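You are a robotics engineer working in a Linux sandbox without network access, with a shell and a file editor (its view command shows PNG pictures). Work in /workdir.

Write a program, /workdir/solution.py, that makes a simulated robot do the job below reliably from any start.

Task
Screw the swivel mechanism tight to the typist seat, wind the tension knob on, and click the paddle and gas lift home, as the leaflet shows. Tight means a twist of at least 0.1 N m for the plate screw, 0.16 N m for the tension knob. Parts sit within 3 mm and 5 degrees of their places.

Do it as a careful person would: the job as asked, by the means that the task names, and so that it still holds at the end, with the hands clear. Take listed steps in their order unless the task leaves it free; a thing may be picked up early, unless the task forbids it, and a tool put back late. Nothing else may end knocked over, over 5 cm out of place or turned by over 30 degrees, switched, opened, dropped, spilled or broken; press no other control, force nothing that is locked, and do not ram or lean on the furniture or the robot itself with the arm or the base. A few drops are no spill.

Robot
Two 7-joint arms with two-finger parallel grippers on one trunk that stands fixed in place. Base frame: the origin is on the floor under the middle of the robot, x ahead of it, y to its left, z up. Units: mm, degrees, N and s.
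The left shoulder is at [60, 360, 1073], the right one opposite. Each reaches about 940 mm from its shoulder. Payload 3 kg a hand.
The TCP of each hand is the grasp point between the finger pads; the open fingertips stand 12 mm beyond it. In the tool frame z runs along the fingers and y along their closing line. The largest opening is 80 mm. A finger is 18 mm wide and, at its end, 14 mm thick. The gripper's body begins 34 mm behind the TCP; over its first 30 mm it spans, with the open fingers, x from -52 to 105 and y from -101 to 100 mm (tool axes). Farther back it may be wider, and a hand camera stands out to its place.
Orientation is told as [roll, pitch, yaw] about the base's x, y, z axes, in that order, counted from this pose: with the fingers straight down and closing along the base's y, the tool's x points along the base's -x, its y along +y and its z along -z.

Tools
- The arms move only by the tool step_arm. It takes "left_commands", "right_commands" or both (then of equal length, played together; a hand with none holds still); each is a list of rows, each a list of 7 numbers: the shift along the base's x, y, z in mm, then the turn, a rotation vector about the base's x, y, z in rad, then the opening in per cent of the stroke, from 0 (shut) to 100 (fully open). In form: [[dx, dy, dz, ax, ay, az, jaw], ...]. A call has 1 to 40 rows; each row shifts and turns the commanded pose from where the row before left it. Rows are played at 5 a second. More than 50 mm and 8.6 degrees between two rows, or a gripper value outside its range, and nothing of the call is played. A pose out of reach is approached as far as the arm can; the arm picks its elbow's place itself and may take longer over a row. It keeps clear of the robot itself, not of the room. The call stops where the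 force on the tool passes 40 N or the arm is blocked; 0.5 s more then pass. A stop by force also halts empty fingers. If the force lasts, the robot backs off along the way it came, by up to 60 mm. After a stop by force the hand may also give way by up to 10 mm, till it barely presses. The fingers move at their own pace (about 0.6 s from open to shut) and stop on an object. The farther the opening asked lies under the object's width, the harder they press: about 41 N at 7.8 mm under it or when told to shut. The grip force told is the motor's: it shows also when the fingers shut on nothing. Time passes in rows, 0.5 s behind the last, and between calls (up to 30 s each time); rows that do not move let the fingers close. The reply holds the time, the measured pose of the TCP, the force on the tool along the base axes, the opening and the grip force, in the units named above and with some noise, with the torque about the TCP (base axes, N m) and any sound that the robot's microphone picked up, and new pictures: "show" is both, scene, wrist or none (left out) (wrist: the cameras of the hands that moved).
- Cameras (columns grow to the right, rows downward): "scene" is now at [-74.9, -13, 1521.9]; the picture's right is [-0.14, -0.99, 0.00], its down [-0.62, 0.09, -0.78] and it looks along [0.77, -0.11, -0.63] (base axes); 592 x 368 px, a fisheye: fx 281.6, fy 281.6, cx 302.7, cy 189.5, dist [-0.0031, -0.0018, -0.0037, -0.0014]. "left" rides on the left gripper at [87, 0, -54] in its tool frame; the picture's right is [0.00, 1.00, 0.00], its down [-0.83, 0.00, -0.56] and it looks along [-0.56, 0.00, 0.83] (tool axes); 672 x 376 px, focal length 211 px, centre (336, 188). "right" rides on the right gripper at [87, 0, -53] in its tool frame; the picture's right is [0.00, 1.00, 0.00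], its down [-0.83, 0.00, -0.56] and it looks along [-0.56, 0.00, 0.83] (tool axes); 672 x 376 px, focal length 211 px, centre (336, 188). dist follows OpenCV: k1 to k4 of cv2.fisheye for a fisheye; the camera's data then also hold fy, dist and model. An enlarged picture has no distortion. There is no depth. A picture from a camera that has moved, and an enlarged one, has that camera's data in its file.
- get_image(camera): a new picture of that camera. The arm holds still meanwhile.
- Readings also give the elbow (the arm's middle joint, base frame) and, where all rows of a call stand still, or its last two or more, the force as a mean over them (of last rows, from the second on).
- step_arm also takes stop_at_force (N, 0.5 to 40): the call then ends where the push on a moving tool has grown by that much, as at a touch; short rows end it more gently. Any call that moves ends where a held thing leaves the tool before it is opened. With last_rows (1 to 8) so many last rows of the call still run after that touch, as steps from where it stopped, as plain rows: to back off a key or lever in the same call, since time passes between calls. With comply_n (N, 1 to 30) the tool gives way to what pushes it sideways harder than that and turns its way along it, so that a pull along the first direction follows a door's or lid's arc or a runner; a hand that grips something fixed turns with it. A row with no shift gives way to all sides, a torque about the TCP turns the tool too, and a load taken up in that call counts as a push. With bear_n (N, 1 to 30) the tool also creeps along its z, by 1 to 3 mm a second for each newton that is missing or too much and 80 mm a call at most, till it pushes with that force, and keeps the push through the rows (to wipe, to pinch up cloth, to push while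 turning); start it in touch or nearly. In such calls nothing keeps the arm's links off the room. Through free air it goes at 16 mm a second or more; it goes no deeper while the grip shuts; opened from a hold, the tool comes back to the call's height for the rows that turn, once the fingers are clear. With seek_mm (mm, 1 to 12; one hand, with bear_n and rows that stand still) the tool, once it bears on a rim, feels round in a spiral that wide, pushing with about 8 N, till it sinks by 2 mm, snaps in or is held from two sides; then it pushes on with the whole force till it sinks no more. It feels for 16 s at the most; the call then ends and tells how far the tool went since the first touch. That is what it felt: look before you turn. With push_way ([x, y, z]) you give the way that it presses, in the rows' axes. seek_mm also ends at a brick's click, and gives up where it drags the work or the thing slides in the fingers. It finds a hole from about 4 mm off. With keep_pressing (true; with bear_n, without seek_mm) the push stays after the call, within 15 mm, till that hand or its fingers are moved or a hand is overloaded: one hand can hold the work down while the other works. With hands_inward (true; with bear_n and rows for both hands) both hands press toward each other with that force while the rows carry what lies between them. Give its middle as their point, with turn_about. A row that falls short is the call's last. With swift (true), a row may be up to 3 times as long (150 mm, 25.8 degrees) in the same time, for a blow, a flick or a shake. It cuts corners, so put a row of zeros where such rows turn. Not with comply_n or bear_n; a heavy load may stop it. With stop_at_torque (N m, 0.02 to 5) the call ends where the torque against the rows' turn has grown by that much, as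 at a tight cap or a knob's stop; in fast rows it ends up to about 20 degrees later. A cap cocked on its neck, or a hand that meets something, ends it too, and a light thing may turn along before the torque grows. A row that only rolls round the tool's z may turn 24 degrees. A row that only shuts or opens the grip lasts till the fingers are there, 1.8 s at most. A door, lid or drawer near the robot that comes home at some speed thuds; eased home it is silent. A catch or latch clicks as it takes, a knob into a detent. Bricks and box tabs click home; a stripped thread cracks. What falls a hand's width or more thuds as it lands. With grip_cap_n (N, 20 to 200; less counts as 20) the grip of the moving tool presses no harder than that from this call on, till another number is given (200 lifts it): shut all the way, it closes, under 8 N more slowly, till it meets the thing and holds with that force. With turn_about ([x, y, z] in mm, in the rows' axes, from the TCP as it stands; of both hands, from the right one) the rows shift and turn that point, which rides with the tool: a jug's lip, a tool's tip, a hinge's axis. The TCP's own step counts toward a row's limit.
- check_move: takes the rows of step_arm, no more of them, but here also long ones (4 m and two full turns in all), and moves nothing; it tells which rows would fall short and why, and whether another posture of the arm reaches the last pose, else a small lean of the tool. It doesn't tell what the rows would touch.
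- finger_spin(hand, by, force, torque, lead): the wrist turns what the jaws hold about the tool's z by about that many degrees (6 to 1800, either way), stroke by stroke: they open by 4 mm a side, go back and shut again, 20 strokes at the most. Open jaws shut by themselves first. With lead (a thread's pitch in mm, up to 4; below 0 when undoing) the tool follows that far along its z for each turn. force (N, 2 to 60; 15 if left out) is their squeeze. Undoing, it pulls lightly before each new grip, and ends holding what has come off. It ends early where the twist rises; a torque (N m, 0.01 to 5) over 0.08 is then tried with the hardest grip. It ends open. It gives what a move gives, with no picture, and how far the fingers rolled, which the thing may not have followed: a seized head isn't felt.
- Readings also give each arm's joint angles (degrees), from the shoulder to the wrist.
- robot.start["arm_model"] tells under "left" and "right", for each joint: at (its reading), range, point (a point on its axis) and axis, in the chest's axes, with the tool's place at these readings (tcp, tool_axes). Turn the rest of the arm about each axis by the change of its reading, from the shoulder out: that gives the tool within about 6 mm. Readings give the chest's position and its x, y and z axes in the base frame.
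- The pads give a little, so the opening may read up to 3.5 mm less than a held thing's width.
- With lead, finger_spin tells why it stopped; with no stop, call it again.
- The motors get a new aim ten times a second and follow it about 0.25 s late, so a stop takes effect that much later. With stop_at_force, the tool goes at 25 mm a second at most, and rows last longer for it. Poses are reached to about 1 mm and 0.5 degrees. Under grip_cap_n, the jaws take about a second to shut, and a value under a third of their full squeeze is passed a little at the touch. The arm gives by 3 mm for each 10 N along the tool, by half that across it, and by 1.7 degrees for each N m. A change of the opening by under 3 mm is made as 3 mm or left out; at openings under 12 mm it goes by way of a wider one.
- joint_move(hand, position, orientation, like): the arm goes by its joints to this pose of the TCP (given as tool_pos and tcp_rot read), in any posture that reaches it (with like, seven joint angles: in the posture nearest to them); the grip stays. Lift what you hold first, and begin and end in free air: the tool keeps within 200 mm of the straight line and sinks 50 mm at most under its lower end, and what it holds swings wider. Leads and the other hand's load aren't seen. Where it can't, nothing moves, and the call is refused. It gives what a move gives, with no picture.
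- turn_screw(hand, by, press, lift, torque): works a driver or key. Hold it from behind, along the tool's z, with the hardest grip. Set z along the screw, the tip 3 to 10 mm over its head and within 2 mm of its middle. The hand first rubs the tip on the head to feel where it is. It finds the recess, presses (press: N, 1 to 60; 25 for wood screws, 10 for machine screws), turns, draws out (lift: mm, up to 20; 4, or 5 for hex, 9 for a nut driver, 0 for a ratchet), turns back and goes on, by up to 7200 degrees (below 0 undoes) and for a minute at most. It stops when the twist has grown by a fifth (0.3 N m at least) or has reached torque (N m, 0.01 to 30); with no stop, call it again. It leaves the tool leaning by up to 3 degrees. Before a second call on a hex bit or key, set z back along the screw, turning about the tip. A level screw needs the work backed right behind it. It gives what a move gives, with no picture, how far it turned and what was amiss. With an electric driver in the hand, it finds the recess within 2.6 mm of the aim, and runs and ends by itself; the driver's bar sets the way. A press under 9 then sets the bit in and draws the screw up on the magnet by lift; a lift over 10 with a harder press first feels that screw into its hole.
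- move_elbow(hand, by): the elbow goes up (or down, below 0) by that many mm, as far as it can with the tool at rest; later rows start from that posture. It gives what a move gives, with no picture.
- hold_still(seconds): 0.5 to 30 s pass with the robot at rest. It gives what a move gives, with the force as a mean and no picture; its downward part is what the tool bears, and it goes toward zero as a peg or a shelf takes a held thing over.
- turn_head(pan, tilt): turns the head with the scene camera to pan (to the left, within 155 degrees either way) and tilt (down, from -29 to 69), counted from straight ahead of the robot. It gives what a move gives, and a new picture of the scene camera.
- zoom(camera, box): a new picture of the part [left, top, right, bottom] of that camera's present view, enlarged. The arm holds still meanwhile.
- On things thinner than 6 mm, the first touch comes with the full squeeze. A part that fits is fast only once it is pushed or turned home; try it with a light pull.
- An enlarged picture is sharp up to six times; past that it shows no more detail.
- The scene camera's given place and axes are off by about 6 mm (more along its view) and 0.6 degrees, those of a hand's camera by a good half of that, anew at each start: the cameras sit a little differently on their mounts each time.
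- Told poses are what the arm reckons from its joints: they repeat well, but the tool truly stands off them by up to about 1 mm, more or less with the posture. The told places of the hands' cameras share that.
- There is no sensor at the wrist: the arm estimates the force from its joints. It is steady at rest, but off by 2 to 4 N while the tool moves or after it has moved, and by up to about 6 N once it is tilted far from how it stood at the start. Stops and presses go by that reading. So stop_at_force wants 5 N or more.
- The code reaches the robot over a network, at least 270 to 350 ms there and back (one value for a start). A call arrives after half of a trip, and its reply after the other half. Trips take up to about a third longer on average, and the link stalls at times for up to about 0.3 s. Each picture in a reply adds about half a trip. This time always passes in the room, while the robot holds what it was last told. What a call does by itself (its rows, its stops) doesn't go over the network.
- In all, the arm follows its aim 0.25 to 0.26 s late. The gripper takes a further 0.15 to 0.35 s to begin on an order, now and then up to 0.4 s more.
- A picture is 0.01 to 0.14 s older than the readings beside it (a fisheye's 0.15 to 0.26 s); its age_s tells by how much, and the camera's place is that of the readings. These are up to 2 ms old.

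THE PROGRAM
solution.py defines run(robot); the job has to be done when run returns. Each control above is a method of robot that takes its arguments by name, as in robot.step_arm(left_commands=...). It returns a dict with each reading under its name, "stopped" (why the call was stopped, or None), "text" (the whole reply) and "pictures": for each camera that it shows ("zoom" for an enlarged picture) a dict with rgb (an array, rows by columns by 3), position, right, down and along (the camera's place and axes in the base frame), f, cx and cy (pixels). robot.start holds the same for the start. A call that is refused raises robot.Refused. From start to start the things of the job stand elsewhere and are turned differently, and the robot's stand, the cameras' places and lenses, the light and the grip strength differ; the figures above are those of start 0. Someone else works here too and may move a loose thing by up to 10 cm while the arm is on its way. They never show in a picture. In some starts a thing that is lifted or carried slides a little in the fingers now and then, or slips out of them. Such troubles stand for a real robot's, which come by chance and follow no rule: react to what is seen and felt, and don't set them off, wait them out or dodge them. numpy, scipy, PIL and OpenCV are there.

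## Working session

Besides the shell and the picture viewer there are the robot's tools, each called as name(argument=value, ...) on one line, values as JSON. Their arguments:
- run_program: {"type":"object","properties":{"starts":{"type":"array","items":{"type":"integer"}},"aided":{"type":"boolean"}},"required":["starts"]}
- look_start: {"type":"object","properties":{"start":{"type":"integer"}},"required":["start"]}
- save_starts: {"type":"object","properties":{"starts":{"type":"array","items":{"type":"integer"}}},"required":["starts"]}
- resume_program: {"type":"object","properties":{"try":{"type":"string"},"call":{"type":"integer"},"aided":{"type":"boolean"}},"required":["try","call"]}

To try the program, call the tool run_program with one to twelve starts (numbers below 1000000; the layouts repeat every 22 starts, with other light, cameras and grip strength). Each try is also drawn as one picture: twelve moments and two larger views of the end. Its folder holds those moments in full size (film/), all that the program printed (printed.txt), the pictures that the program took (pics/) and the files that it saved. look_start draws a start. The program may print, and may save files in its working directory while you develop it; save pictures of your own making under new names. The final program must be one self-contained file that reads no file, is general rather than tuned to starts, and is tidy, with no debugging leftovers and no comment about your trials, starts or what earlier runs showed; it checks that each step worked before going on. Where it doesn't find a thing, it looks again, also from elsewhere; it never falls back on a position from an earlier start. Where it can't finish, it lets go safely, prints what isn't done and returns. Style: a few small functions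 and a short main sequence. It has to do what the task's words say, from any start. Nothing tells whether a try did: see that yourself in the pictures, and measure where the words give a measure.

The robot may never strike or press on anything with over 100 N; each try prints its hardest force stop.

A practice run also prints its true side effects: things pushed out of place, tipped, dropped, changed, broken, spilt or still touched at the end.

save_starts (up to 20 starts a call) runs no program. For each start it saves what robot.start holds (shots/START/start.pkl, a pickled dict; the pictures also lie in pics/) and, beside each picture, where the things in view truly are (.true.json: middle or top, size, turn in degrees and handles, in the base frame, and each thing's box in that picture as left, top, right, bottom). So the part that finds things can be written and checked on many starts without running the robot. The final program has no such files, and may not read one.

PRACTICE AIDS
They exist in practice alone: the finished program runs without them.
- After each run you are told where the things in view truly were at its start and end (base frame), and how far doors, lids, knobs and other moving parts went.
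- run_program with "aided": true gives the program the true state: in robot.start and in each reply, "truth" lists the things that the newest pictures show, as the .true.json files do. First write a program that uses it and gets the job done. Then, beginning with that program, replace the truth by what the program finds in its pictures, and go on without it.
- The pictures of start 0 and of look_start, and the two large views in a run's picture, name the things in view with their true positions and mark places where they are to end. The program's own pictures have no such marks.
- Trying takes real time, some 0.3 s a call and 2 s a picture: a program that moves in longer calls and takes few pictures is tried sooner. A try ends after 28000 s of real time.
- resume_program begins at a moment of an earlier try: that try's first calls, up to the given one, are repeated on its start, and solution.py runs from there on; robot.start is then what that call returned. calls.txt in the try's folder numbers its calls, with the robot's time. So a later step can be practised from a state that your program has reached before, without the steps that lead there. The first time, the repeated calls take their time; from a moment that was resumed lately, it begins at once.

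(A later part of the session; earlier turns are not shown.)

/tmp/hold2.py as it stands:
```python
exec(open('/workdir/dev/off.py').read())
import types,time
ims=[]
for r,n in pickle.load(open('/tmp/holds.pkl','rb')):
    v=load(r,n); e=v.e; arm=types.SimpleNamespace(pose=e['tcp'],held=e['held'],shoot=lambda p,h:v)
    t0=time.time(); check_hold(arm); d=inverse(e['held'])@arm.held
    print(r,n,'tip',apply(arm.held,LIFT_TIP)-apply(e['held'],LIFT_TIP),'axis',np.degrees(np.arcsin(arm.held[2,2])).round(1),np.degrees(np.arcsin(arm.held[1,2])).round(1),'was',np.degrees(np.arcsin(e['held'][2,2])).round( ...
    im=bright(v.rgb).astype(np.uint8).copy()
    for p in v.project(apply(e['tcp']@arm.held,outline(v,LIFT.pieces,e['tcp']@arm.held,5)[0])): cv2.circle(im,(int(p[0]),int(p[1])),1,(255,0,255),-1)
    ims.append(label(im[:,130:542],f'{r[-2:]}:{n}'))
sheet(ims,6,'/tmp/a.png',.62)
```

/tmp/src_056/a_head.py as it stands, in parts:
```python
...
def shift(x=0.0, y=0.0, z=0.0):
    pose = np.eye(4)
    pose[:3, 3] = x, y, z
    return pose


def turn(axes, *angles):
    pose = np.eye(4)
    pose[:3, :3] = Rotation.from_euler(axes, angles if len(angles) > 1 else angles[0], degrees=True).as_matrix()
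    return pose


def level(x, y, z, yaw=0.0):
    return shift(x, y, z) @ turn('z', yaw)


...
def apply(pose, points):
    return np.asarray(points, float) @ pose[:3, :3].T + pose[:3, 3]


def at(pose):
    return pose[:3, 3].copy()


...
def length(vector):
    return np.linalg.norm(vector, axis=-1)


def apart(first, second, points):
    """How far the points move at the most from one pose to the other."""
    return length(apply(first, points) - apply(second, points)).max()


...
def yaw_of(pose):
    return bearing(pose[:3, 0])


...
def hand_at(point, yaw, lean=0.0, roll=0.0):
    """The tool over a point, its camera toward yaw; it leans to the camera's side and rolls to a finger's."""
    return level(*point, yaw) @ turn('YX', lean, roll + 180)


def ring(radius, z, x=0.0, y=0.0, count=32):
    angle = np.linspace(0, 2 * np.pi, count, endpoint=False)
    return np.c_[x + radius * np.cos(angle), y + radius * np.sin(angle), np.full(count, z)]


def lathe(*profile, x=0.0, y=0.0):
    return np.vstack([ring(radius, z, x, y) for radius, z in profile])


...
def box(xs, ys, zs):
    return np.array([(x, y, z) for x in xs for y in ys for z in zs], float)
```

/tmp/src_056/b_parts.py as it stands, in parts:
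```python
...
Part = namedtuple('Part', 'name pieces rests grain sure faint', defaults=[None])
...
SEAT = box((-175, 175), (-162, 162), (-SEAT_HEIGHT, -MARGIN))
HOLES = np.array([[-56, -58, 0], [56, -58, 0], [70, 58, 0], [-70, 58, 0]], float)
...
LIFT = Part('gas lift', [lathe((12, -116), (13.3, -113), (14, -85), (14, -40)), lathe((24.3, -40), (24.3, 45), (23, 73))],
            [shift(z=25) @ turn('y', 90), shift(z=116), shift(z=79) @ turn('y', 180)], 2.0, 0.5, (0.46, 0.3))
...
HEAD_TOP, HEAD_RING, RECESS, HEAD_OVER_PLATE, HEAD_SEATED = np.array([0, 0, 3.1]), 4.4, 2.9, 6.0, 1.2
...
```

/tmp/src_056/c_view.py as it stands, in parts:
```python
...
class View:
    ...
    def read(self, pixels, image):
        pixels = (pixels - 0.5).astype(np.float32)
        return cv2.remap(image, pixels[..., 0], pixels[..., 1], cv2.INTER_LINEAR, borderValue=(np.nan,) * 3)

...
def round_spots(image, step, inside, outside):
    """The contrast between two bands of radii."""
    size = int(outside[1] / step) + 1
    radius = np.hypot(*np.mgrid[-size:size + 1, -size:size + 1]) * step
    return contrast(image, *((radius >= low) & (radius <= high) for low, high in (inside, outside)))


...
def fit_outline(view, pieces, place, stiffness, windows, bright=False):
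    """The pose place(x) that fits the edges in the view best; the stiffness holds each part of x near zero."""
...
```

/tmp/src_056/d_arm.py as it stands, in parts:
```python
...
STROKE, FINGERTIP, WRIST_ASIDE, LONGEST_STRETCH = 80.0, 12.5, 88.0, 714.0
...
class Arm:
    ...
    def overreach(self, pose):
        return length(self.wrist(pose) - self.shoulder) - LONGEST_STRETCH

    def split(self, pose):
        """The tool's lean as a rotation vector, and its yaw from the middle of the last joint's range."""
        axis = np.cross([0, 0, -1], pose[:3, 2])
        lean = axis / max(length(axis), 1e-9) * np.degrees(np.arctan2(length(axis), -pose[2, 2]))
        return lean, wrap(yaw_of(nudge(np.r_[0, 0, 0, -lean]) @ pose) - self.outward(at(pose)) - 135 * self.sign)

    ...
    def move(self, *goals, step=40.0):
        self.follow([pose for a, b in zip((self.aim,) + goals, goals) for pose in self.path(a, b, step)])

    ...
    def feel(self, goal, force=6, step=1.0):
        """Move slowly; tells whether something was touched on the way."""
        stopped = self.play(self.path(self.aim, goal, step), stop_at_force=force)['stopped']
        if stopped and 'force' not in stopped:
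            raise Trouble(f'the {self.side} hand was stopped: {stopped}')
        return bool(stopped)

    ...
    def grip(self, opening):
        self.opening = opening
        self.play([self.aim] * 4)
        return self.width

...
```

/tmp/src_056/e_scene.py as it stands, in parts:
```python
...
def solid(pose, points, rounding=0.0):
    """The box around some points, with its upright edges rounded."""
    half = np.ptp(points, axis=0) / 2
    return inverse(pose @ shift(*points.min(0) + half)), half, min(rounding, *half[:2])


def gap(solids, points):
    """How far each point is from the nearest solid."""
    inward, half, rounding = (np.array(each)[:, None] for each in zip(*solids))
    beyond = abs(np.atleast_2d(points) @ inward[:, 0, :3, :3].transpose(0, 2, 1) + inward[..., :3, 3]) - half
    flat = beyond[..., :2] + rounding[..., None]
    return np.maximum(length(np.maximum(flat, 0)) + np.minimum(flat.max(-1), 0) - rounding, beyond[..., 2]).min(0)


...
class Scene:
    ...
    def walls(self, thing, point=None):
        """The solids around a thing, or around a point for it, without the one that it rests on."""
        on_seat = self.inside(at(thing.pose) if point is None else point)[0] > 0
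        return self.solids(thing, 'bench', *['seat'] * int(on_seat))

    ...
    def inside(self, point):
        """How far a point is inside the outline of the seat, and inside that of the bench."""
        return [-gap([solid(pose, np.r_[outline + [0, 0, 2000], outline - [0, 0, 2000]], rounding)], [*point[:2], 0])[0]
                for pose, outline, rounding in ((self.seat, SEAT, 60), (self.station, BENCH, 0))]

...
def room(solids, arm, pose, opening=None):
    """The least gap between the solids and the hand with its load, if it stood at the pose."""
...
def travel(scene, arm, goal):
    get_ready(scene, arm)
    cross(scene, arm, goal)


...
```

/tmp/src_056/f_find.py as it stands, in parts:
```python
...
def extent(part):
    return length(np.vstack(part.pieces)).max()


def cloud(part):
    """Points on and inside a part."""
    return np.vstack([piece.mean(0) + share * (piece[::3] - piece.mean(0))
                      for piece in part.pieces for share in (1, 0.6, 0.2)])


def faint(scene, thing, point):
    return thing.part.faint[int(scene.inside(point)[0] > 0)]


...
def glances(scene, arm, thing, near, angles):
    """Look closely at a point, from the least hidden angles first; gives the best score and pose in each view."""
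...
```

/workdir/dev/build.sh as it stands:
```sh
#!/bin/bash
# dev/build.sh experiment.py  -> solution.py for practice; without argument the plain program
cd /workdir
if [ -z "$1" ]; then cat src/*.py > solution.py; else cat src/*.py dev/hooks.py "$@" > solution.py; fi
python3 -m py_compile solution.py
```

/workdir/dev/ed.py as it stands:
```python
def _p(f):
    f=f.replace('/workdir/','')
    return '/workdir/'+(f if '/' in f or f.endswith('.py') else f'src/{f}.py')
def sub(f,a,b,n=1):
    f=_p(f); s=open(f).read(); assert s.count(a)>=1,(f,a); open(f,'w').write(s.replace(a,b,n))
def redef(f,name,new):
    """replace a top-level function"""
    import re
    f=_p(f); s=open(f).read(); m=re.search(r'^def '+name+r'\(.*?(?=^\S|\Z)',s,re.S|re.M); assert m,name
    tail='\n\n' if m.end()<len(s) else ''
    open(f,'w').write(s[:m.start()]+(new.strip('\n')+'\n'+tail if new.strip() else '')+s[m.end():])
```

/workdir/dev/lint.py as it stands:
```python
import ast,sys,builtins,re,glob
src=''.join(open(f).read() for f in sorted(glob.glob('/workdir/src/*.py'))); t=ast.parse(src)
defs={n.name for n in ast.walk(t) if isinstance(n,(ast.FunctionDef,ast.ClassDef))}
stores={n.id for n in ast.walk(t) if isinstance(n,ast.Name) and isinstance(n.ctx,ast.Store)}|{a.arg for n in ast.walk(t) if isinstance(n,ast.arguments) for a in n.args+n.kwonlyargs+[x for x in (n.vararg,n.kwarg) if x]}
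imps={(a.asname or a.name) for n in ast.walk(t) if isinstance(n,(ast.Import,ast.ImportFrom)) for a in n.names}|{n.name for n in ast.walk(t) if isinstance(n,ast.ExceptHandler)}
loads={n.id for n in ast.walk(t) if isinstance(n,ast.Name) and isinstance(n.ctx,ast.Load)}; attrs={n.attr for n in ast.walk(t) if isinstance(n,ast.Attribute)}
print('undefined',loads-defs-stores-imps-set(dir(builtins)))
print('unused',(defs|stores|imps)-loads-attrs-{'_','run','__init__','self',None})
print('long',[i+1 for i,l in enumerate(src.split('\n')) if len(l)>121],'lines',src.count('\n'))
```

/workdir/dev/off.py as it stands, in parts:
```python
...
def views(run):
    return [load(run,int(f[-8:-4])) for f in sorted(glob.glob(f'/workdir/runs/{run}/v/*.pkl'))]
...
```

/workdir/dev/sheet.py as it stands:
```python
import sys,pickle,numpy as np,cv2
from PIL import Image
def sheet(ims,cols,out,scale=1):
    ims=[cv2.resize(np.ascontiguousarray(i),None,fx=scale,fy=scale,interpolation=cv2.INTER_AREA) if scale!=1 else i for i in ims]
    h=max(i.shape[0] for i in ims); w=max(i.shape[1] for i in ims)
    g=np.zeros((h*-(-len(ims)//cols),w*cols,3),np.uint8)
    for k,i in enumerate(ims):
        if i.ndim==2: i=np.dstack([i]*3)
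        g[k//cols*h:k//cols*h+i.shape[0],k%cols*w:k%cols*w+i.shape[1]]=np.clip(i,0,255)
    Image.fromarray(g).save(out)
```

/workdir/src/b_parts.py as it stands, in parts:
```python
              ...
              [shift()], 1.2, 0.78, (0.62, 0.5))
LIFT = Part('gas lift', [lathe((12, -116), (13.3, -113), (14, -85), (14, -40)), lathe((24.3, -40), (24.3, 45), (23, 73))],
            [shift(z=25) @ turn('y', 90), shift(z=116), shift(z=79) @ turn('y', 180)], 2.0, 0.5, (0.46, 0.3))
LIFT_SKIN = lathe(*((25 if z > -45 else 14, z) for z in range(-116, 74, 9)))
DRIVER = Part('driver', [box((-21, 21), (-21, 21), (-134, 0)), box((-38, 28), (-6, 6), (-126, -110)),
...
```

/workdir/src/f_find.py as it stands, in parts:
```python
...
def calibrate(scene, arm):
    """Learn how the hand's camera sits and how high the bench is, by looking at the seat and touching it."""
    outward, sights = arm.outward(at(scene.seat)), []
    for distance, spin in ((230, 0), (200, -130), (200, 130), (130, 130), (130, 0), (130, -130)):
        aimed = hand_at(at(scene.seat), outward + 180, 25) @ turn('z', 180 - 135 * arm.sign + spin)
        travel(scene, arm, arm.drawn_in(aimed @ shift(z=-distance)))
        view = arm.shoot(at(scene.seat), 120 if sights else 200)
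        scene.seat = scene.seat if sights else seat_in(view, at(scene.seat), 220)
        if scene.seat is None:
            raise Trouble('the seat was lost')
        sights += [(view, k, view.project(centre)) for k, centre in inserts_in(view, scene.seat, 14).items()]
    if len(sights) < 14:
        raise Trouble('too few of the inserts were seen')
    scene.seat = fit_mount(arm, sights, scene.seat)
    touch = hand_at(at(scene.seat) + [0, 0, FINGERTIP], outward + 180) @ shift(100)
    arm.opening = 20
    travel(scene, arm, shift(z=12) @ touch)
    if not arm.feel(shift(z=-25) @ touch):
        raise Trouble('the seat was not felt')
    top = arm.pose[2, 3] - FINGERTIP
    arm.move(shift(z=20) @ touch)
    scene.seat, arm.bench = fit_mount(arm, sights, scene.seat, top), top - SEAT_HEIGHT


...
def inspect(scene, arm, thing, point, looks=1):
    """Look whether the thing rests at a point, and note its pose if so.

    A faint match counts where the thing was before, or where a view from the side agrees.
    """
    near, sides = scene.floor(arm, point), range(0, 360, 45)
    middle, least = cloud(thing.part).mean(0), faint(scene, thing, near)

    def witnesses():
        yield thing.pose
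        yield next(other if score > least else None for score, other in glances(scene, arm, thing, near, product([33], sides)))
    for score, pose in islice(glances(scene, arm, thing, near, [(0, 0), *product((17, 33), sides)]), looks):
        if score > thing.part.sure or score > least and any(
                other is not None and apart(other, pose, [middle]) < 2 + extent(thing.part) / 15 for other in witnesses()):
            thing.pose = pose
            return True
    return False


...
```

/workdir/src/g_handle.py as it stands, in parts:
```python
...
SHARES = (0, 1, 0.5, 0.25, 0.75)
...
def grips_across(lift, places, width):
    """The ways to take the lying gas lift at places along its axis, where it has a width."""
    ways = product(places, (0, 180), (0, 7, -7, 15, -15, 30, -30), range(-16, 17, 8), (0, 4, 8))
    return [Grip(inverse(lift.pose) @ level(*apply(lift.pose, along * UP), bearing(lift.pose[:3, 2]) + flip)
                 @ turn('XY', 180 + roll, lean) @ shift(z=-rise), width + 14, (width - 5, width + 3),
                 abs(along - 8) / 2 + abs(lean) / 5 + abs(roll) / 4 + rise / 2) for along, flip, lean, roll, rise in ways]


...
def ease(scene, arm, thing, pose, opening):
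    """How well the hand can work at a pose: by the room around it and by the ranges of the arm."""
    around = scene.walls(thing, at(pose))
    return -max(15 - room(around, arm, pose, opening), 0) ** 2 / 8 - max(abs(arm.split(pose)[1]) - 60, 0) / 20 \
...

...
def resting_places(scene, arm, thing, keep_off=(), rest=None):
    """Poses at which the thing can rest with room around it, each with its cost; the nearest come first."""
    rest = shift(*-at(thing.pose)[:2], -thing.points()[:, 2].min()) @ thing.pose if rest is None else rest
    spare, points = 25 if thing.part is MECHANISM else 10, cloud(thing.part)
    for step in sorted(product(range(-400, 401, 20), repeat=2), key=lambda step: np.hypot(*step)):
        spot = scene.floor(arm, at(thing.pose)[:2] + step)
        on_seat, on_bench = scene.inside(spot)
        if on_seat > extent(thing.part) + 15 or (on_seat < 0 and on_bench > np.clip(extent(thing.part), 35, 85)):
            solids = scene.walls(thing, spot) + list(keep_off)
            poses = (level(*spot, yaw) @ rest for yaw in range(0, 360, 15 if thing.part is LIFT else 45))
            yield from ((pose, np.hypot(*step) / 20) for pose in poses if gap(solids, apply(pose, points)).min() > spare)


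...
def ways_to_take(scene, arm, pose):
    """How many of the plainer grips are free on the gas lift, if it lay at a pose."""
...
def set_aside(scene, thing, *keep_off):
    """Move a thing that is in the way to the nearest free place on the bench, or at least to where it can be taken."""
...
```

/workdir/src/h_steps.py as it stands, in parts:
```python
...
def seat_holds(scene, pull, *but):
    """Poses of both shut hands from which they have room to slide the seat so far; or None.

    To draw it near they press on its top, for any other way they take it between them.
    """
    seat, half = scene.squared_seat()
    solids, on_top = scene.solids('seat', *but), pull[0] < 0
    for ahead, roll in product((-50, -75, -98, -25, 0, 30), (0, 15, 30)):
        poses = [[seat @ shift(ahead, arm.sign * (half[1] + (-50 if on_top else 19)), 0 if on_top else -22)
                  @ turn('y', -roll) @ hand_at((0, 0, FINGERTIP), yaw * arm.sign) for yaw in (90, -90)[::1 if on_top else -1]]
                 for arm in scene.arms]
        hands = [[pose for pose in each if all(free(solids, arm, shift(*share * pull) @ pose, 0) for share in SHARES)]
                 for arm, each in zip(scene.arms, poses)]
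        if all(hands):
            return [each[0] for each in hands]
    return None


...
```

```bash
cd /workdir; cat > /tmp/e.py <<'E'
exec(open('/workdir/dev/ed.py').read())
sub('b_parts','''LIFT = Part('gas lift', [lathe((12, -116), (13.3, -113), (14, -85), (14, -40)), lathe((24.3, -40), (24.3, 45), (23, 73))],
''','''LIFT = Part('gas lift', [lathe((12, -116), (13.3, -113), (14, -85), (14, -40)),
                         lathe((24.1, -40), (24.1, 42), (22.1, 72), (21, 73))],
''')
E
python3 /tmp/e.py; OMP_NUM_THREADS=1 python3 /tmp/hold2.py | cut -c1-150 | tail -18; grep -h "mate gas lift" runs/056_start{45,46,48,49,50,52,53,54,55,62}/printed.txt
```

```text
050_start17 548 tip [ 0.26 -0.28 -5.13] axis 1.2 0.1 was -0.0 0.7
050_start19 592 tip [-1.49 -0.05  0.77] axis -0.6 0.3 was -0.0 0.8
054_start36 584 tip [ 0.38  0.2  -0.98] axis 0.3 -0.1 was -0.0 0.8
054_start38 523 tip [-0.12 -1.1  -0.03] axis -0.2 0.3 was -0.0 0.9
054_start42 167 tip [ 1.91  0.15 -6.81] axis 2.2 0.3 was -0.0 0.7
054_start51 755 tip [ 3.38 -0.5  11.48] axis -2.9 -0.1 was -0.0 0.8
056_start45 561 tip [-3.2  -0.32  0.96] axis -7.0 -0.1 was -7.0 0.8
056_start46 634 tip [ 2.77  0.71 -3.85] axis 1.5 -0.3 was -0.0 0.7
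056_start48 640 tip [ 1.39  1.76 -1.42] axis 0.9 -0.4 was -0.0 0.7
056_start49 167 tip [ 1.97  0.79 -3.74] axis 0.9 -0.5 was -0.0 0.7
056_start50 651 tip [ 2.05 -0.97 -2.55] axis -6.3 0.5 was -7.0 0.7
056_start52 557 tip [ 0.35  0.41 -3.34] axis 1.1 0.2 was -0.0 0.7
056_start53 568 tip [ 2.19  0.28 -3.94] axis 1.2 -0.3 was -0.0 0.7
056_start54 693 tip [ 1.71  0.45 -3.27] axis 0.7 0.2 was -0.0 0.7
056_start54 725 tip [ 1.84  0.4  -3.34] axis -6.3 0.1 was -7.0 0.7
056_start55 554 tip [ 1.33 -0.88 -3.93] axis 1.2 0.4 was -0.0 0.7
056_start62 618 tip [ 3.4  10.74  6.21] axis -35.2 -3.9 was -30.0 0.7
056_start62 692 tip [-1.08  3.33 -3.32] axis 15.9 -1.6 was 15.0 1.3
  mate gas lift # 566 [ -0.4  -0.6 -19.2]
  mate gas lift # 640 [ -1.    2.8 -26.5]
  mate gas lift # 643 [  0.8   1.5 -19.5]
  mate gas lift # 172 [  1.   1. -19.]
  mate gas lift # 585 [  1.1  -0.3 -19.4]
  mate gas lift # 656 [ -3.8  -1.6 -26.7]
  mate gas lift # 563 [  0.    0.7 -17.6]
  mate gas lift # 571 [  0.6  -0.1 -18.5]
  mate gas lift # 703 [ 4.9 -9.9  1.7]
  mate gas lift # 728 [  0.7  -0.1 -17.8]
  mate gas lift # 558 [  0.8  -0.4 -18.7]
  mate gas lift # 626 [ -1.    6.8 -25.4]
  mate gas lift # 697 [  0.1   0.5 -18.9]
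```

View /tmp/a.png

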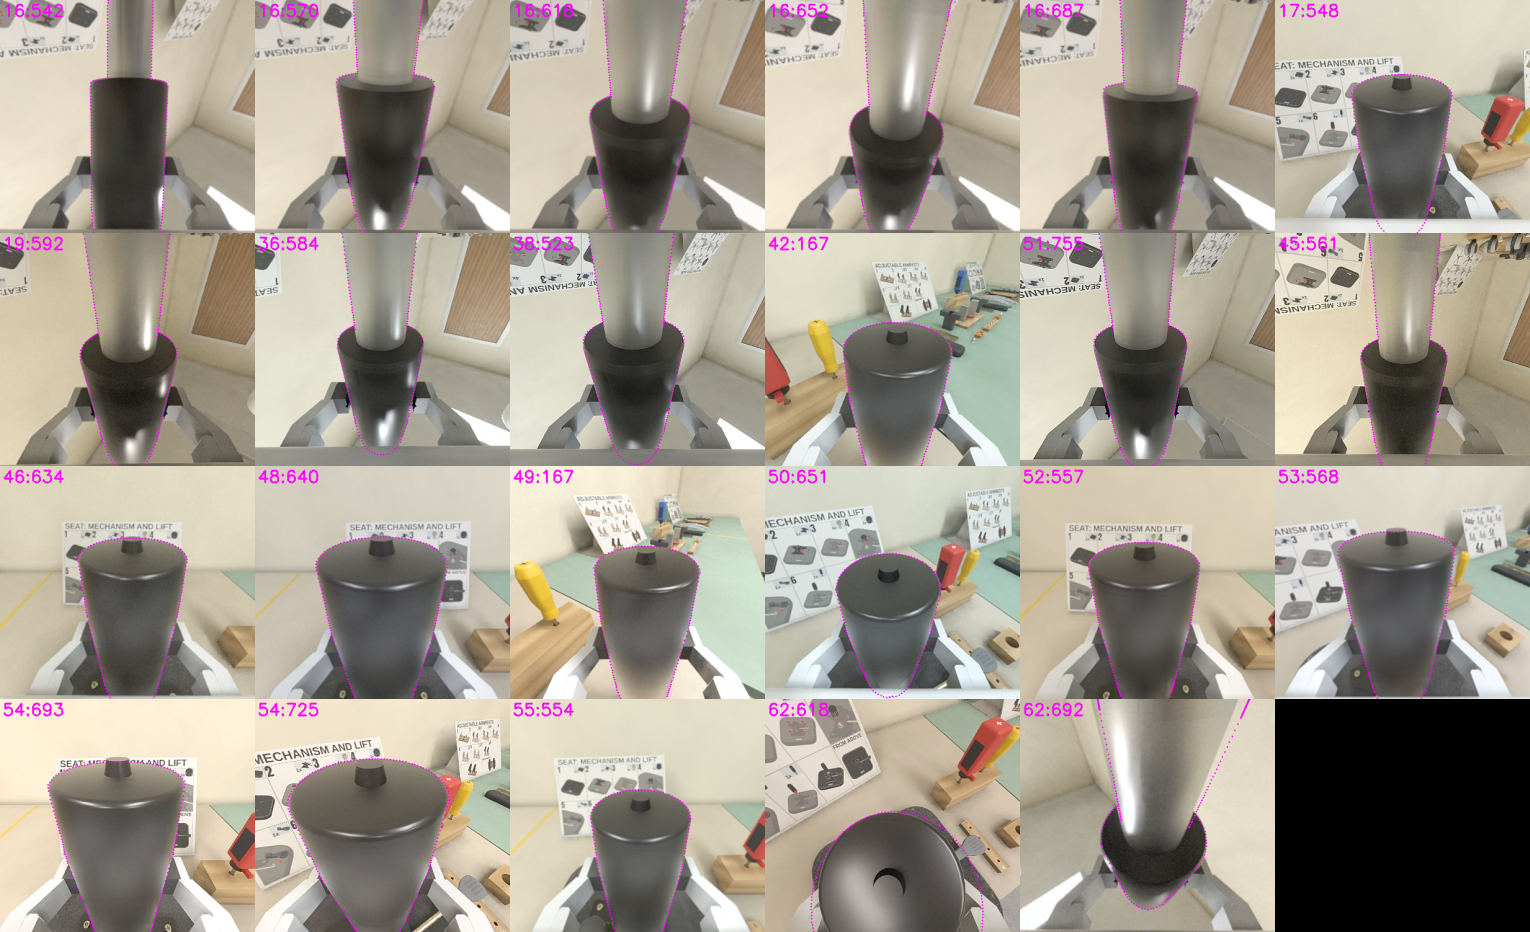

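```bash
cd /workdir; cat > /tmp/e.py <<'E'
exec(open('/workdir/dev/ed.py').read())
sub('g_handle','(0, 7, -7, 15, -15, 30, -30)','(0, 7, -7, 15, -15, 22, -22, 30, -30)')
sub('g_handle','abs(along - 8) / 2 + abs(lean) / 5 + abs(roll) / 4 + rise / 2) for along, flip, lean, roll, rise in ways]','''abs(along - 8) / 2 + lean ** 2 / 50 + abs(roll) / 4 + rise / 2)
            for along, flip, lean, roll, rise in ways]''')
E
python3 /tmp/e.py; for p in "50 17" "47 296" "49 303" "45 181" "45 312"; do set -- $p; echo "=== $1"; grep -B5 -A3 "#\s\?$2 " runs/056_start$1/printed.txt | cut -c1-200 | head -14; done
```

```text
=== 50
overview [760.5  93.5 795. ] y-93.0 [ 805.2 -150.3  740. ]
   #17 step_arm > stopped in row 18 (left hand): the force on the tool passed its limit at 40 N (the readings are from after the stop); the commanded pose is now the measured one
TROUBLE # 17 follow < cross < travel < calibrate < survey
survey: the left hand was stopped: stopped in row 18 (left hand): the force on the tool passed its limit at 40 N (the readings are from after the stop); the commanded pose is now the measured one
 RECOVERED # 20
overview [760.5  93.5 795. ] y-93.0 [ 805.2 -150.3  740. ]
=== 47
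  peer 1 right # 274 False [-0.1  0.2] [ 0.7 -0.1]
 inspect 276 screw True [ 530.8 -115.   800.6] y173.7 []
 take right screw [ 531.4 -114.8  800.6] y174.0 lean [ -8. -72.] cost -72.0 w 9.5 # 284
   shape circle 286 [0.2 0.3 0. ] [0.87, 0.29]
   head 287 (array([ 0.3, -0.2,  1.7]), array([-5.6,  0. ]))
   #296 step_arm > stopped in row 18 (right hand): the force on the tool passed its limit at 40 N (the readings are from after the stop); the commanded pose is now the measured one
   feel mate # 296 True [ 0.2 -0.1  1.5] [ 1.6  0.4 -0.8]
  mate screw # 296 [ 0.2 -0.1 -8.5]
  peer 1 right # 300 True [ 0.3 -0.1] [0. 0.]
 inspect 302 mechanism True [665.2 -80.1 795.4] y-93.8 []
seat right [666.2 -80.  795.4] y-93.8 []
=== 49
  peer 2 right # 281 False [-0.7  0.5] [-0.8  0.4]
 inspect 283 screw True [536.9 -73.7 800.6] y-179.5 []
 take right screw [536.7 -73.  800.6] y-179.8 lean [ -0. -72.] cost -72.0 w 9.6 # 292
   shape circle 294 [0.3 0.5 0. ] [0.91]
   head 295 (array([-0. ,  0.8,  1.2]), array([-2.4, -0.6]))
   #303 step_arm > stopped in row 18 (right hand): the force on the tool passed its limit at 40 N (the readings are from after the stop); the commanded pose is now the measured one
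   feel mate # 303 True [-0.1  0.1  1.1] [-0.6  1.5  1.5]
  mate screw # 303 [-0.1  0.1 -8.9]
  peer 2 right # 307 True [-0.1 -0.2] [0. 0.]
 inspect 309 mechanism True [666.    9.5 795.4] y-90.0 []
seat right [666.8   9.4 795.4] y-90.0 []
=== 45
 take right screw [567.6  19.2 800. ] y-146.8 lean [ 6. -8.] cost 1.2 w 9.4 # 162
 carried True right screw # 168
 inspect 170 screw True [567.1 -63.4 800. ] y-177.7 []
 inspect 172 screw True [ 665.8 -342.   745. ] y-50.1 []
 inspect 177 screw True [ 665.9 -342.1  745. ] y-50.9 []
   #181 step_arm > stopped in row 1 (right hand): the force on the tool passed its limit at 40 N (the readings are from after the stop); the commanded pose is now the measured one
 take right screw [ 665.9 -342.1  745. ] y-50.9 lean [-0. -0.] cost 25.0 w 9.8 # 183
 carried True right screw # 191
 inspect 193 screw True [569.4  64.5 800. ] y-147.9 []
=== 45
   shape circle 301 [ 0.3 -0.7  0. ] [0.87, 0.24]
   head 302 (array([-0.2, -0.5,  1.1]), array([ 1.6, -2. ]))
   feel mate # 304 True [0.1 0.3 3. ] [-0.9 -0.1 -0.2]
  mate screw # 304 [ 0.1  0.3 -7. ]
  peer 1 right # 308 True [-3.4 -5.7] [0. 0.]
TROUBLE # 312 close_on < right_screw < set_screw < set_screws
set_screws: the fingers missed the screw
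 RECOVERED # 316
 inspect 318 mechanism True [662.6 -15.3 794.8] y2.3 []
```

```bash
cd /workdir; head -24 runs/056_start50/calls.txt | tr '\n' ';'; cat > /tmp/s.py <<'E'
exec(open('/workdir/dev/off.py').read())
for v in views('056_start50')[:12]: print(v.n,v.e['side'],at(v.e['tcp']),v.e['tcp'][:3,2],round(yaw_of(v.e['tcp'])))
E
python3 /tmp/s.py; ls runs/056_start50/film; grep -l "calibrate < survey" runs/*/printed.txt
```

```text
1 4.0 s step_arm;2 6.8 s step_arm;3 8.3 s turn_head;4 8.8 s zoom;5 16.2 s step_arm;6 16.6 s zoom;7 21.9 s step_arm;8 22.2 s zoom;9 30.3 s step_arm;10 30.6 s zoom;11 32.6 s step_arm;12 33.0 s zoom;13 37.8 s step_arm;14 38.1 s zoom;15 43.0 s step_arm;16 43.3 s zoom;17 49.0 s step_arm;18 50.8 s step_arm;19 52.8 s step_arm;20 59.3 s step_arm;21 60.5 s step_arm;22 61.8 s step_arm;23 63.1 s turn_head;24 63.6 s zoom;6 left [ 669.   129.5 1003.7] [ 0.4  -0.15 -0.91] 112
8 left [684.5 112.7 976.8] [ 0.4  -0.15 -0.91] -115
10 left [684.3 112.7 976.4] [ 0.4  -0.15 -0.9 ] -16
12 left [711.7 101.5 912.9] [ 0.4  -0.15 -0.9 ] -15
14 left [711.6 102.1 912.4] [ 0.39 -0.15 -0.91] 112
16 left [711.8 101.9 912.3] [ 0.39 -0.16 -0.91] -115
26 left [ 668.3  129.1 1003. ] [ 0.4  -0.15 -0.91] 112
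28 left [682.9 118.6 976.6] [ 0.4  -0.15 -0.9 ] -116
30 left [682.8 118.1 976.6] [ 0.39 -0.15 -0.91] -15
32 left [709.  109.9 912.2] [ 0.39 -0.15 -0.91] -15
34 left [709.1 107.8 912.9] [ 0.4  -0.15 -0.91] 112
36 left [709.4 109.6 912.9] [ 0.39 -0.15 -0.91] -116
00_0s.png
01_49s.png
02_92s.png
03_153s.png
04_260s.png
05_411s.png
06_577s.png
07_794s.png
08_981s.png
09_1208s.png
10_1495s.png
11_1755s.png
runs/050_start15/printed.txt
runs/054_start35/printed.txt
runs/056_start50/printed.txt
```

View /workdir/runs/056_start50/film/01_49s.png

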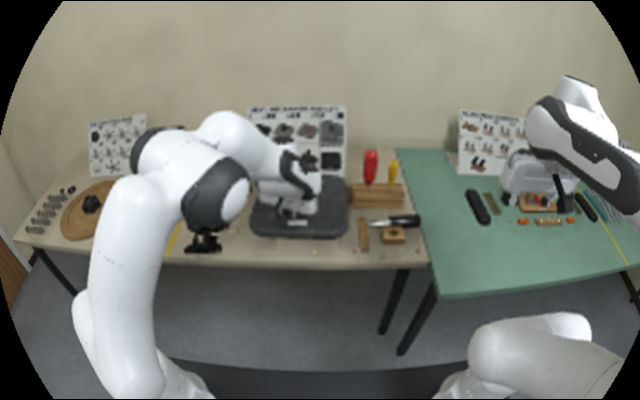

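```bash
cd /workdir; grep -B3 -A2 "calibrate < survey" runs/050_start15/printed.txt runs/054_start35/printed.txt | cut -c1-220; head -14 runs/056_start50/printed.txt | cut -c1-200
```

```text
runs/050_start15/printed.txt- inspect 27 paddle True [934.9 346.6 740.1] y4.4 []
runs/050_start15/printed.txt- inspect 31 knob True [804.4 412.3 740.1] y0.0 []
runs/050_start15/printed.txt-   feel calibrate # 46 False [0.6 0.5 1.6] [-1.8  1.6  2.8]
runs/050_start15/printed.txt:TROUBLE # 46 calibrate < survey
runs/050_start15/printed.txt-survey: the seat was not felt
runs/050_start15/printed.txt- RECOVERED # 48
--
runs/050_start15/printed.txt- inspect 75 paddle True [934.8 346.6 740.3] y4.6 []
runs/050_start15/printed.txt- inspect 79 knob True [804.  411.9 740.3] y0.0 []
runs/050_start15/printed.txt-   feel calibrate # 94 False [-0.9 -0.4  0.9] [-1.9  0.4  4.3]
runs/050_start15/printed.txt:TROUBLE # 94 calibrate < survey
runs/050_start15/printed.txt-survey: the seat was not felt
runs/050_start15/printed.txt- RECOVERED # 96
--
runs/054_start35/printed.txt-overview [766.5  93.5 795. ] y-88.5 [ 813.2 -162.5  740. ]
runs/054_start35/printed.txt-   #17 step_arm > stopped in row 18 (left hand): the force on the tool passed its limit at 40 N (the readings are from after the stop); the commanded pose is now the measured one
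runs/054_start35/printed.txt:TROUBLE # 17 follow < cross < travel < calibrate < survey
runs/054_start35/printed.txt-survey: the left hand did not get where it should: stopped in row 18 (left hand): the force on the tool passed its limit at 40 N (the readings are from after the stop); the commanded pose is 
runs/054_start35/printed.txt- RECOVERED # 19
runs/054_start35/printed.txt-overview [768.  92. 795.] y-88.5 [ 813.2 -162.4  740. ]
runs/054_start35/printed.txt-   #36 step_arm > stopped in row 18 (left hand): the force on the tool passed its limit at 40 N (the readings are from after the stop); the commanded pose is now the measured one
runs/054_start35/printed.txt:TROUBLE # 36 follow < cross < travel < calibrate < survey
runs/054_start35/printed.txt-survey: the left hand did not get where it should: stopped in row 18 (left hand): the force on the tool passed its limit at 40 N (the readings are from after the stop); the commanded pose is 
runs/054_start35/printed.txt- RECOVERED # 38
overview [760.5  93.5 795. ] y-93.0 [ 805.2 -150.3  740. ]
   #17 step_arm > stopped in row 18 (left hand): the force on the tool passed its limit at 40 N (the readings are from after the stop); the commanded pose is now the measured one
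TROUBLE # 17 follow < cross < travel < calibrate < survey
survey: the left hand was stopped: stopped in row 18 (left hand): the force on the tool passed its limit at 40 N (the readings are from after the stop); the commanded pose is now the measured one
 RECOVERED # 20
overview [760.5  93.5 795. ] y-93.0 [ 805.2 -150.3  740. ]
   feel calibrate # 38 True [ 0.4  0.6 36.3] [ 0.5 -0.4 -0.4]
calibrate left [  0.9  -0.3 -10.5] [-0.05, 0.23, 0.01] [763.9  84.  795.4] y-92.2 []
 inspect 43 mechanism True [616.2 420.2 740.4] y-84.5 []
 inspect 47 paddle True [928.1 450.5 740.4] y64.6 []
 inspect 51 knob True [875.4 315.1 740.4] y-0.0 []
   feel calibrate # 66 True [-1.5  0.9 27.4] [-0.5 -0.5 -1.4]
calibrate right [ 2.   1.2 -2. ] [-0.15, 0.1, -0.31] [763.3  83.8 794.1] y-91.7 []
driver [ 805.2 -150.3  740. ] []
```

```bash
cd /workdir; cat > /tmp/e.py <<'E'
exec(open('/workdir/dev/ed.py').read())
sub('f_find','''    travel(scene, arm, shift(z=12) @ touch)
    if not arm.feel(shift(z=-25) @ touch):''','''    travel(scene, arm, shift(z=30) @ touch)
    if not arm.feel(shift(z=-30) @ touch):''')
sub('f_find','arm.move(shift(z=20) @ touch)','arm.move(shift(z=20) @ arm.aim)')
E
python3 /tmp/e.py; dev/build.sh; python3 dev/lint.py; awk 'length>120{print FILENAME": "FNR": "$0}' src/*.py
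```

```text
undefined set()
unused set()
long [396, 819, 930, 956, 959, 1115, 1254, 1256, 1418, 1486] lines 1947
src/d_arm.py: 10:                   [(x, y, z) for x, z in ((95, -48), (73, -61), (107, -68), (84, -81), (55, -80)) for y in (-13, 0, 13)],
src/d_arm.py: 12:                   *(ring(radius, z, count=12) for radius, z in ((45, -112), (46, -140), (55, -170), (62, -210), (62, -260)))])
src/f_find.py: 65:         holes, terms = apply(seat @ level(*x[6:]), HOLES), [[0.1 * x[2] if top is None else 3 * (seat[2, 3] + x[8] - top)]]
src/f_find.py: 176:     return pose @ over if round_spots(image, 0.25, (0, radius), (2 * radius + 2, 8.5))[44:-44, 44:-44].min() < -0.5 else pose
src/f_find.py: 202:         yield next(other if score > least else None for score, other in glances(scene, arm, thing, near, product([33], sides)))
src/f_find.py: 205:                 other is not None and apart(other, pose, [middle]) < 2 + extent(thing.part) / 15 for other in witnesses()):
src/g_handle.py: 79:     for grip in sorted(grips, key=lambda grip: grip.cost - ease(scene, arm, thing, thing.pose @ grip.pose, grip.opening)):
src/g_handle.py: 193:             yield from ((pose, np.hypot(*step) / 20) for pose in poses if gap(solids, apply(pose, points)).min() > spare)
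src/g_handle.py: 218:         if max(scene.inside(at(end))) > edge and all(gap(walls, points + share * pull).min() > least for share in SHARES):
src/g_handle.py: 220:                 costs += [(max(length(at(end) - arm.shoulder) - 800, 0) - min(gap(walls, points + pull).min(), 25), pull)]
src/h_steps.py: 37:                   @ turn('y', -roll) @ hand_at((0, 0, FINGERTIP), yaw * arm.sign) for yaw in (90, -90)[::1 if on_top else -1]]
src/h_steps.py: 105:             set_aside(scene, blockers[0], *(solid(shift(*share * pull) @ scene.seat, SEAT * [1.3, 1.1, 1]) for share in SHARES))
src/i_assemble.py: 84:     return fit_outline(view, [ring(HEAD_RING, HEAD_TOP[2])], place, [0, 0, stiffness, 0.01, 0.01], (0.8, 0.5, 0.4), True)
```

```bash
cd /workdir; cat > /tmp/e.py <<'E'
exec(open('/workdir/dev/ed.py').read())
sub('d_arm','''                  [(x, y, z) for x, z in ((95, -48), (73, -61), (107, -68), (84, -81), (55, -80)) for y in (-13, 0, 13)],
''','''                  *(box([x], (-13, 0, 13), [z]) for x, z in ((95, -48), (73, -61), (107, -68), (84, -81), (55, -80))),
''')
sub('d_arm','''*(ring(radius, z, count=12) for radius, z in ((45, -112), (46, -140), (55, -170), (62, -210), (62, -260)))])''','''*(ring(*each, count=12) for each in ((45, -112), (46, -140), (55, -170), (62, -210), (62, -260)))])''')
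sub('f_find','''        holes, terms = apply(seat @ level(*x[6:]), HOLES), [[0.1 * x[2] if top is None else 3 * (seat[2, 3] + x[8] - top)]]
''','''        holes = apply(seat @ level(*x[6:]), HOLES)
        terms = [[0.1 * x[2] if top is None else 3 * (seat[2, 3] + x[8] - top)]]
''')
sub('f_find','''    return pose @ over if round_spots(image, 0.25, (0, radius), (2 * radius + 2, 8.5))[44:-44, 44:-44].min() < -0.5 else pose
''','''    spots = round_spots(image, 0.25, (0, radius), (2 * radius + 2, 8.5))[44:-44, 44:-44]
    return pose @ over if spots.min() < -0.5 else pose
''')
sub('f_find','''    middle, least = cloud(thing.part).mean(0), faint(scene, thing, near)
''','''    middle, least, play = cloud(thing.part).mean(0), faint(scene, thing, near), 2 + extent(thing.part) / 15
''')
sub('f_find','''        yield next(other if score > least else None for score, other in glances(scene, arm, thing, near, product([33], sides)))
''','''        score, other = next(glances(scene, arm, thing, near, product([33], sides)))
        yield other if score > least else None
''')
sub('f_find','apart(other, pose, [middle]) < 2 + extent(thing.part) / 15 for','apart(other, pose, [middle]) < play for')
sub('g_handle','''    for grip in sorted(grips, key=lambda grip: grip.cost - ease(scene, arm, thing, thing.pose @ grip.pose, grip.opening)):
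        fits = [(ease(scene, arm, thing, goal @ grip.pose, grip.opening) - cost, goal)
''','''    for grip in sorted(grips, key=lambda grip: grip.cost - ease(scene, arm, thing, thing.pose, grip)):
        fits = [(ease(scene, arm, thing, goal, grip) - cost, goal)
''')
redef('g_handle','ease','''def ease(scene, arm, thing, pose, grip):
    """How well the hand can grip the thing at a pose: by the room around it and by the ranges of the arm."""
    hand = pose @ grip.pose
    narrow = max(15 - room(scene.walls(thing, at(hand)), arm, hand, grip.opening), 0)
    return -narrow ** 2 / 8 - max(abs(arm.split(hand)[1]) - 60, 0) / 20 - max(arm.overreach(hand) + 30, 0) / 5
''')
sub('g_handle','''            solids = scene.walls(thing, spot) + list(keep_off)
''','''            solids, cost = scene.walls(thing, spot) + list(keep_off), np.hypot(*step) / 20
''')
sub('g_handle','((pose, np.hypot(*step) / 20) for pose in poses','((pose, cost) for pose in poses')
sub('g_handle','''        if max(scene.inside(at(end))) > edge and all(gap(walls, points + share * pull).min() > least for share in SHARES):
            if thing.part is not LIFT:
                costs += [(max(length(at(end) - arm.shoulder) - 800, 0) - min(gap(walls, points + pull).min(), 25), pull)]
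            elif ways := ways_to_take(scene, arm, end):
                costs += [(length(pull) / 20 - 3 * min(ways, 5), pull)]
''','''        if max(scene.inside(at(end))) <= edge or gap(walls, np.vstack([points + s * pull for s in SHARES])).min() <= least:
            continue
        if thing.part is not LIFT:
            costs += [(max(length(at(end) - arm.shoulder) - 800, 0) - min(gap(walls, points + pull).min(), 25), pull)]
        elif ways := ways_to_take(scene, arm, end):
            costs += [(length(pull) / 20 - 3 * min(ways, 5), pull)]
'''.replace('''        if max(scene.inside(at(end))) <= edge or gap(walls, np.vstack([points + s * pull for s in SHARES])).min() <= least:
''','''        if max(scene.inside(at(end))) < edge or any(gap(walls, points + s * pull).min() < least for s in SHARES):
'''))
sub('h_steps','''    for ahead, roll in product((-50, -75, -98, -25, 0, 30), (0, 15, 30)):
        poses = [[seat @ shift(ahead, arm.sign * (half[1] + (-50 if on_top else 19)), 0 if on_top else -22)
                  @ turn('y', -roll) @ hand_at((0, 0, FINGERTIP), yaw * arm.sign) for yaw in (90, -90)[::1 if on_top else -1]]
                 for arm in scene.arms]
''','''    out, down, yaws = (-50, 0, (90, -90)) if on_top else (19, -22, (-90, 90))
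    for ahead, roll in product((-50, -75, -98, -25, 0, 30), (0, 15, 30)):
        poses = [[seat @ shift(ahead, arm.sign * (half[1] + out), down) @ turn('y', -roll)
                  @ hand_at((0, 0, FINGERTIP), yaw * arm.sign) for yaw in yaws] for arm in scene.arms]
''')
sub('h_steps','''            set_aside(scene, blockers[0], *(solid(shift(*share * pull) @ scene.seat, SEAT * [1.3, 1.1, 1]) for share in SHARES))
''','''            track = [solid(shift(*share * pull) @ scene.seat, SEAT * [1.3, 1.1, 1]) for share in SHARES]
            set_aside(scene, blockers[0], *track)
''')
sub('i_assemble','''    return fit_outline(view, [ring(HEAD_RING, HEAD_TOP[2])], place, [0, 0, stiffness, 0.01, 0.01], (0.8, 0.5, 0.4), True)
''','''    rim = ring(HEAD_RING, HEAD_TOP[2])
    return fit_outline(view, [rim], place, [0, 0, stiffness, 0.01, 0.01], (0.8, 0.5, 0.4), bright=True)
''')
E
python3 /tmp/e.py; dev/build.sh; python3 dev/lint.py; awk 'length>120{print FILENAME": "FNR": "$0}' src/*.py; grep -n "ease(" src/*.py dev/*.py | grep -v "arm.ease\|def ease"; nproc; (OMP_NUM_THREADS=1 timeout 500 python3 dev/sim.py 12 13 17 > /tmp/s1.txt 2>&1 & OMP_NUM_THREADS=1 timeout 500 python3 dev/sim.py 18 19 21 > /tmp/s2.txt 2>&1 & OMP_NUM_THREADS=1 timeout 500 python3 dev/sim.py 16 7 20 > /tmp/s3.txt 2>&1; wait); cat /tmp/s[123].txt | cut -c1-330
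```

```text
undefined set()
unused set()
long [] lines 1953
src/g_handle.py:79:    for grip in sorted(grips, key=lambda grip: grip.cost - ease(scene, arm, thing, thing.pose, grip)):
src/g_handle.py:80:        fits = [(ease(scene, arm, thing, goal, grip) - cost, goal)
2
12 ok 45 r:s(0) r:s(26) r:s(13) seat[ 0 30] r:s(35)|seat[-94   0]|l:knob(8) l:knob(0)|l:paddle(21) l:paddle(10)|rod r:lift(4)
13 ok 36 r:s(1) r:s(29) r:s(6) seat[ 0 30] l:mechanism(-15) drag knob True l:knob(18) seat[ 0 30] seat[ 0 30] r:s(7)|seat[-115    0] seat[   0 -104]|l:knob(8) l:knob(0)|l:paddle(24) l:paddle(10)|r:lift(5)
17 ok 13 r:s(4) r:s(18) r:s(23) r:s(21)|seat[-104    0]|l:knob(8) l:knob(0)|l:paddle(10) l:paddle(2)|r:lift(0)
18 ok 41 r:s(0) r:s(0) r:s(16) drag gas lift True r:s(12)|seat[-63   0]|l:knob(0)|l:paddle(18) l:paddle(2)|r:lift(10)
19 ok 30 r:s(23) r:s(1) r:s(0) r:s(11)|seat[-103    0]|l:knob(0)|l:paddle(2)|rod r:lift(9)
21 ok 30 r:s(22) r:s(4) r:s(10) r:s(11)|seat[-121    0]|l:knob(0)|l:paddle(2)|drag gas lift True r:lift(8)
16 ok 15 r:s(2) r:s(37) r:s(0) r:s(33)|seat[-107    0] seat[  0 -22]|l:knob(12) l:knob(0)|l:paddle(7)|r:lift(5)
7 ok 32 r:s(1) r:s(0) r:s(1) r:s(5)|seat[-83   0]|l:knob(0)|l:paddle(10) r:paddle(17)|rod r:lift(0)
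20 ok 43 r:s(6) r:s(8) seat[ 0 30] r:s(8) drag s True r:s(26)|seat[-76   0] seat[  0 -58]|l:knob(18) l:knob(0)|l:paddle(21) l:paddle(7)|r:lift(14)
```

```bash
cd /workdir; dev/build.sh dev/full.py; rm -rf /tmp/src_057; cp -r src /tmp/src_057; python3 -c "import ast;ast.parse(open('solution.py').read())"; wc -l solution.py; df -h /workdir | tail -1
```

```text
2076 solution.py
/dev/vda        252G   11G   71G  14% /
```

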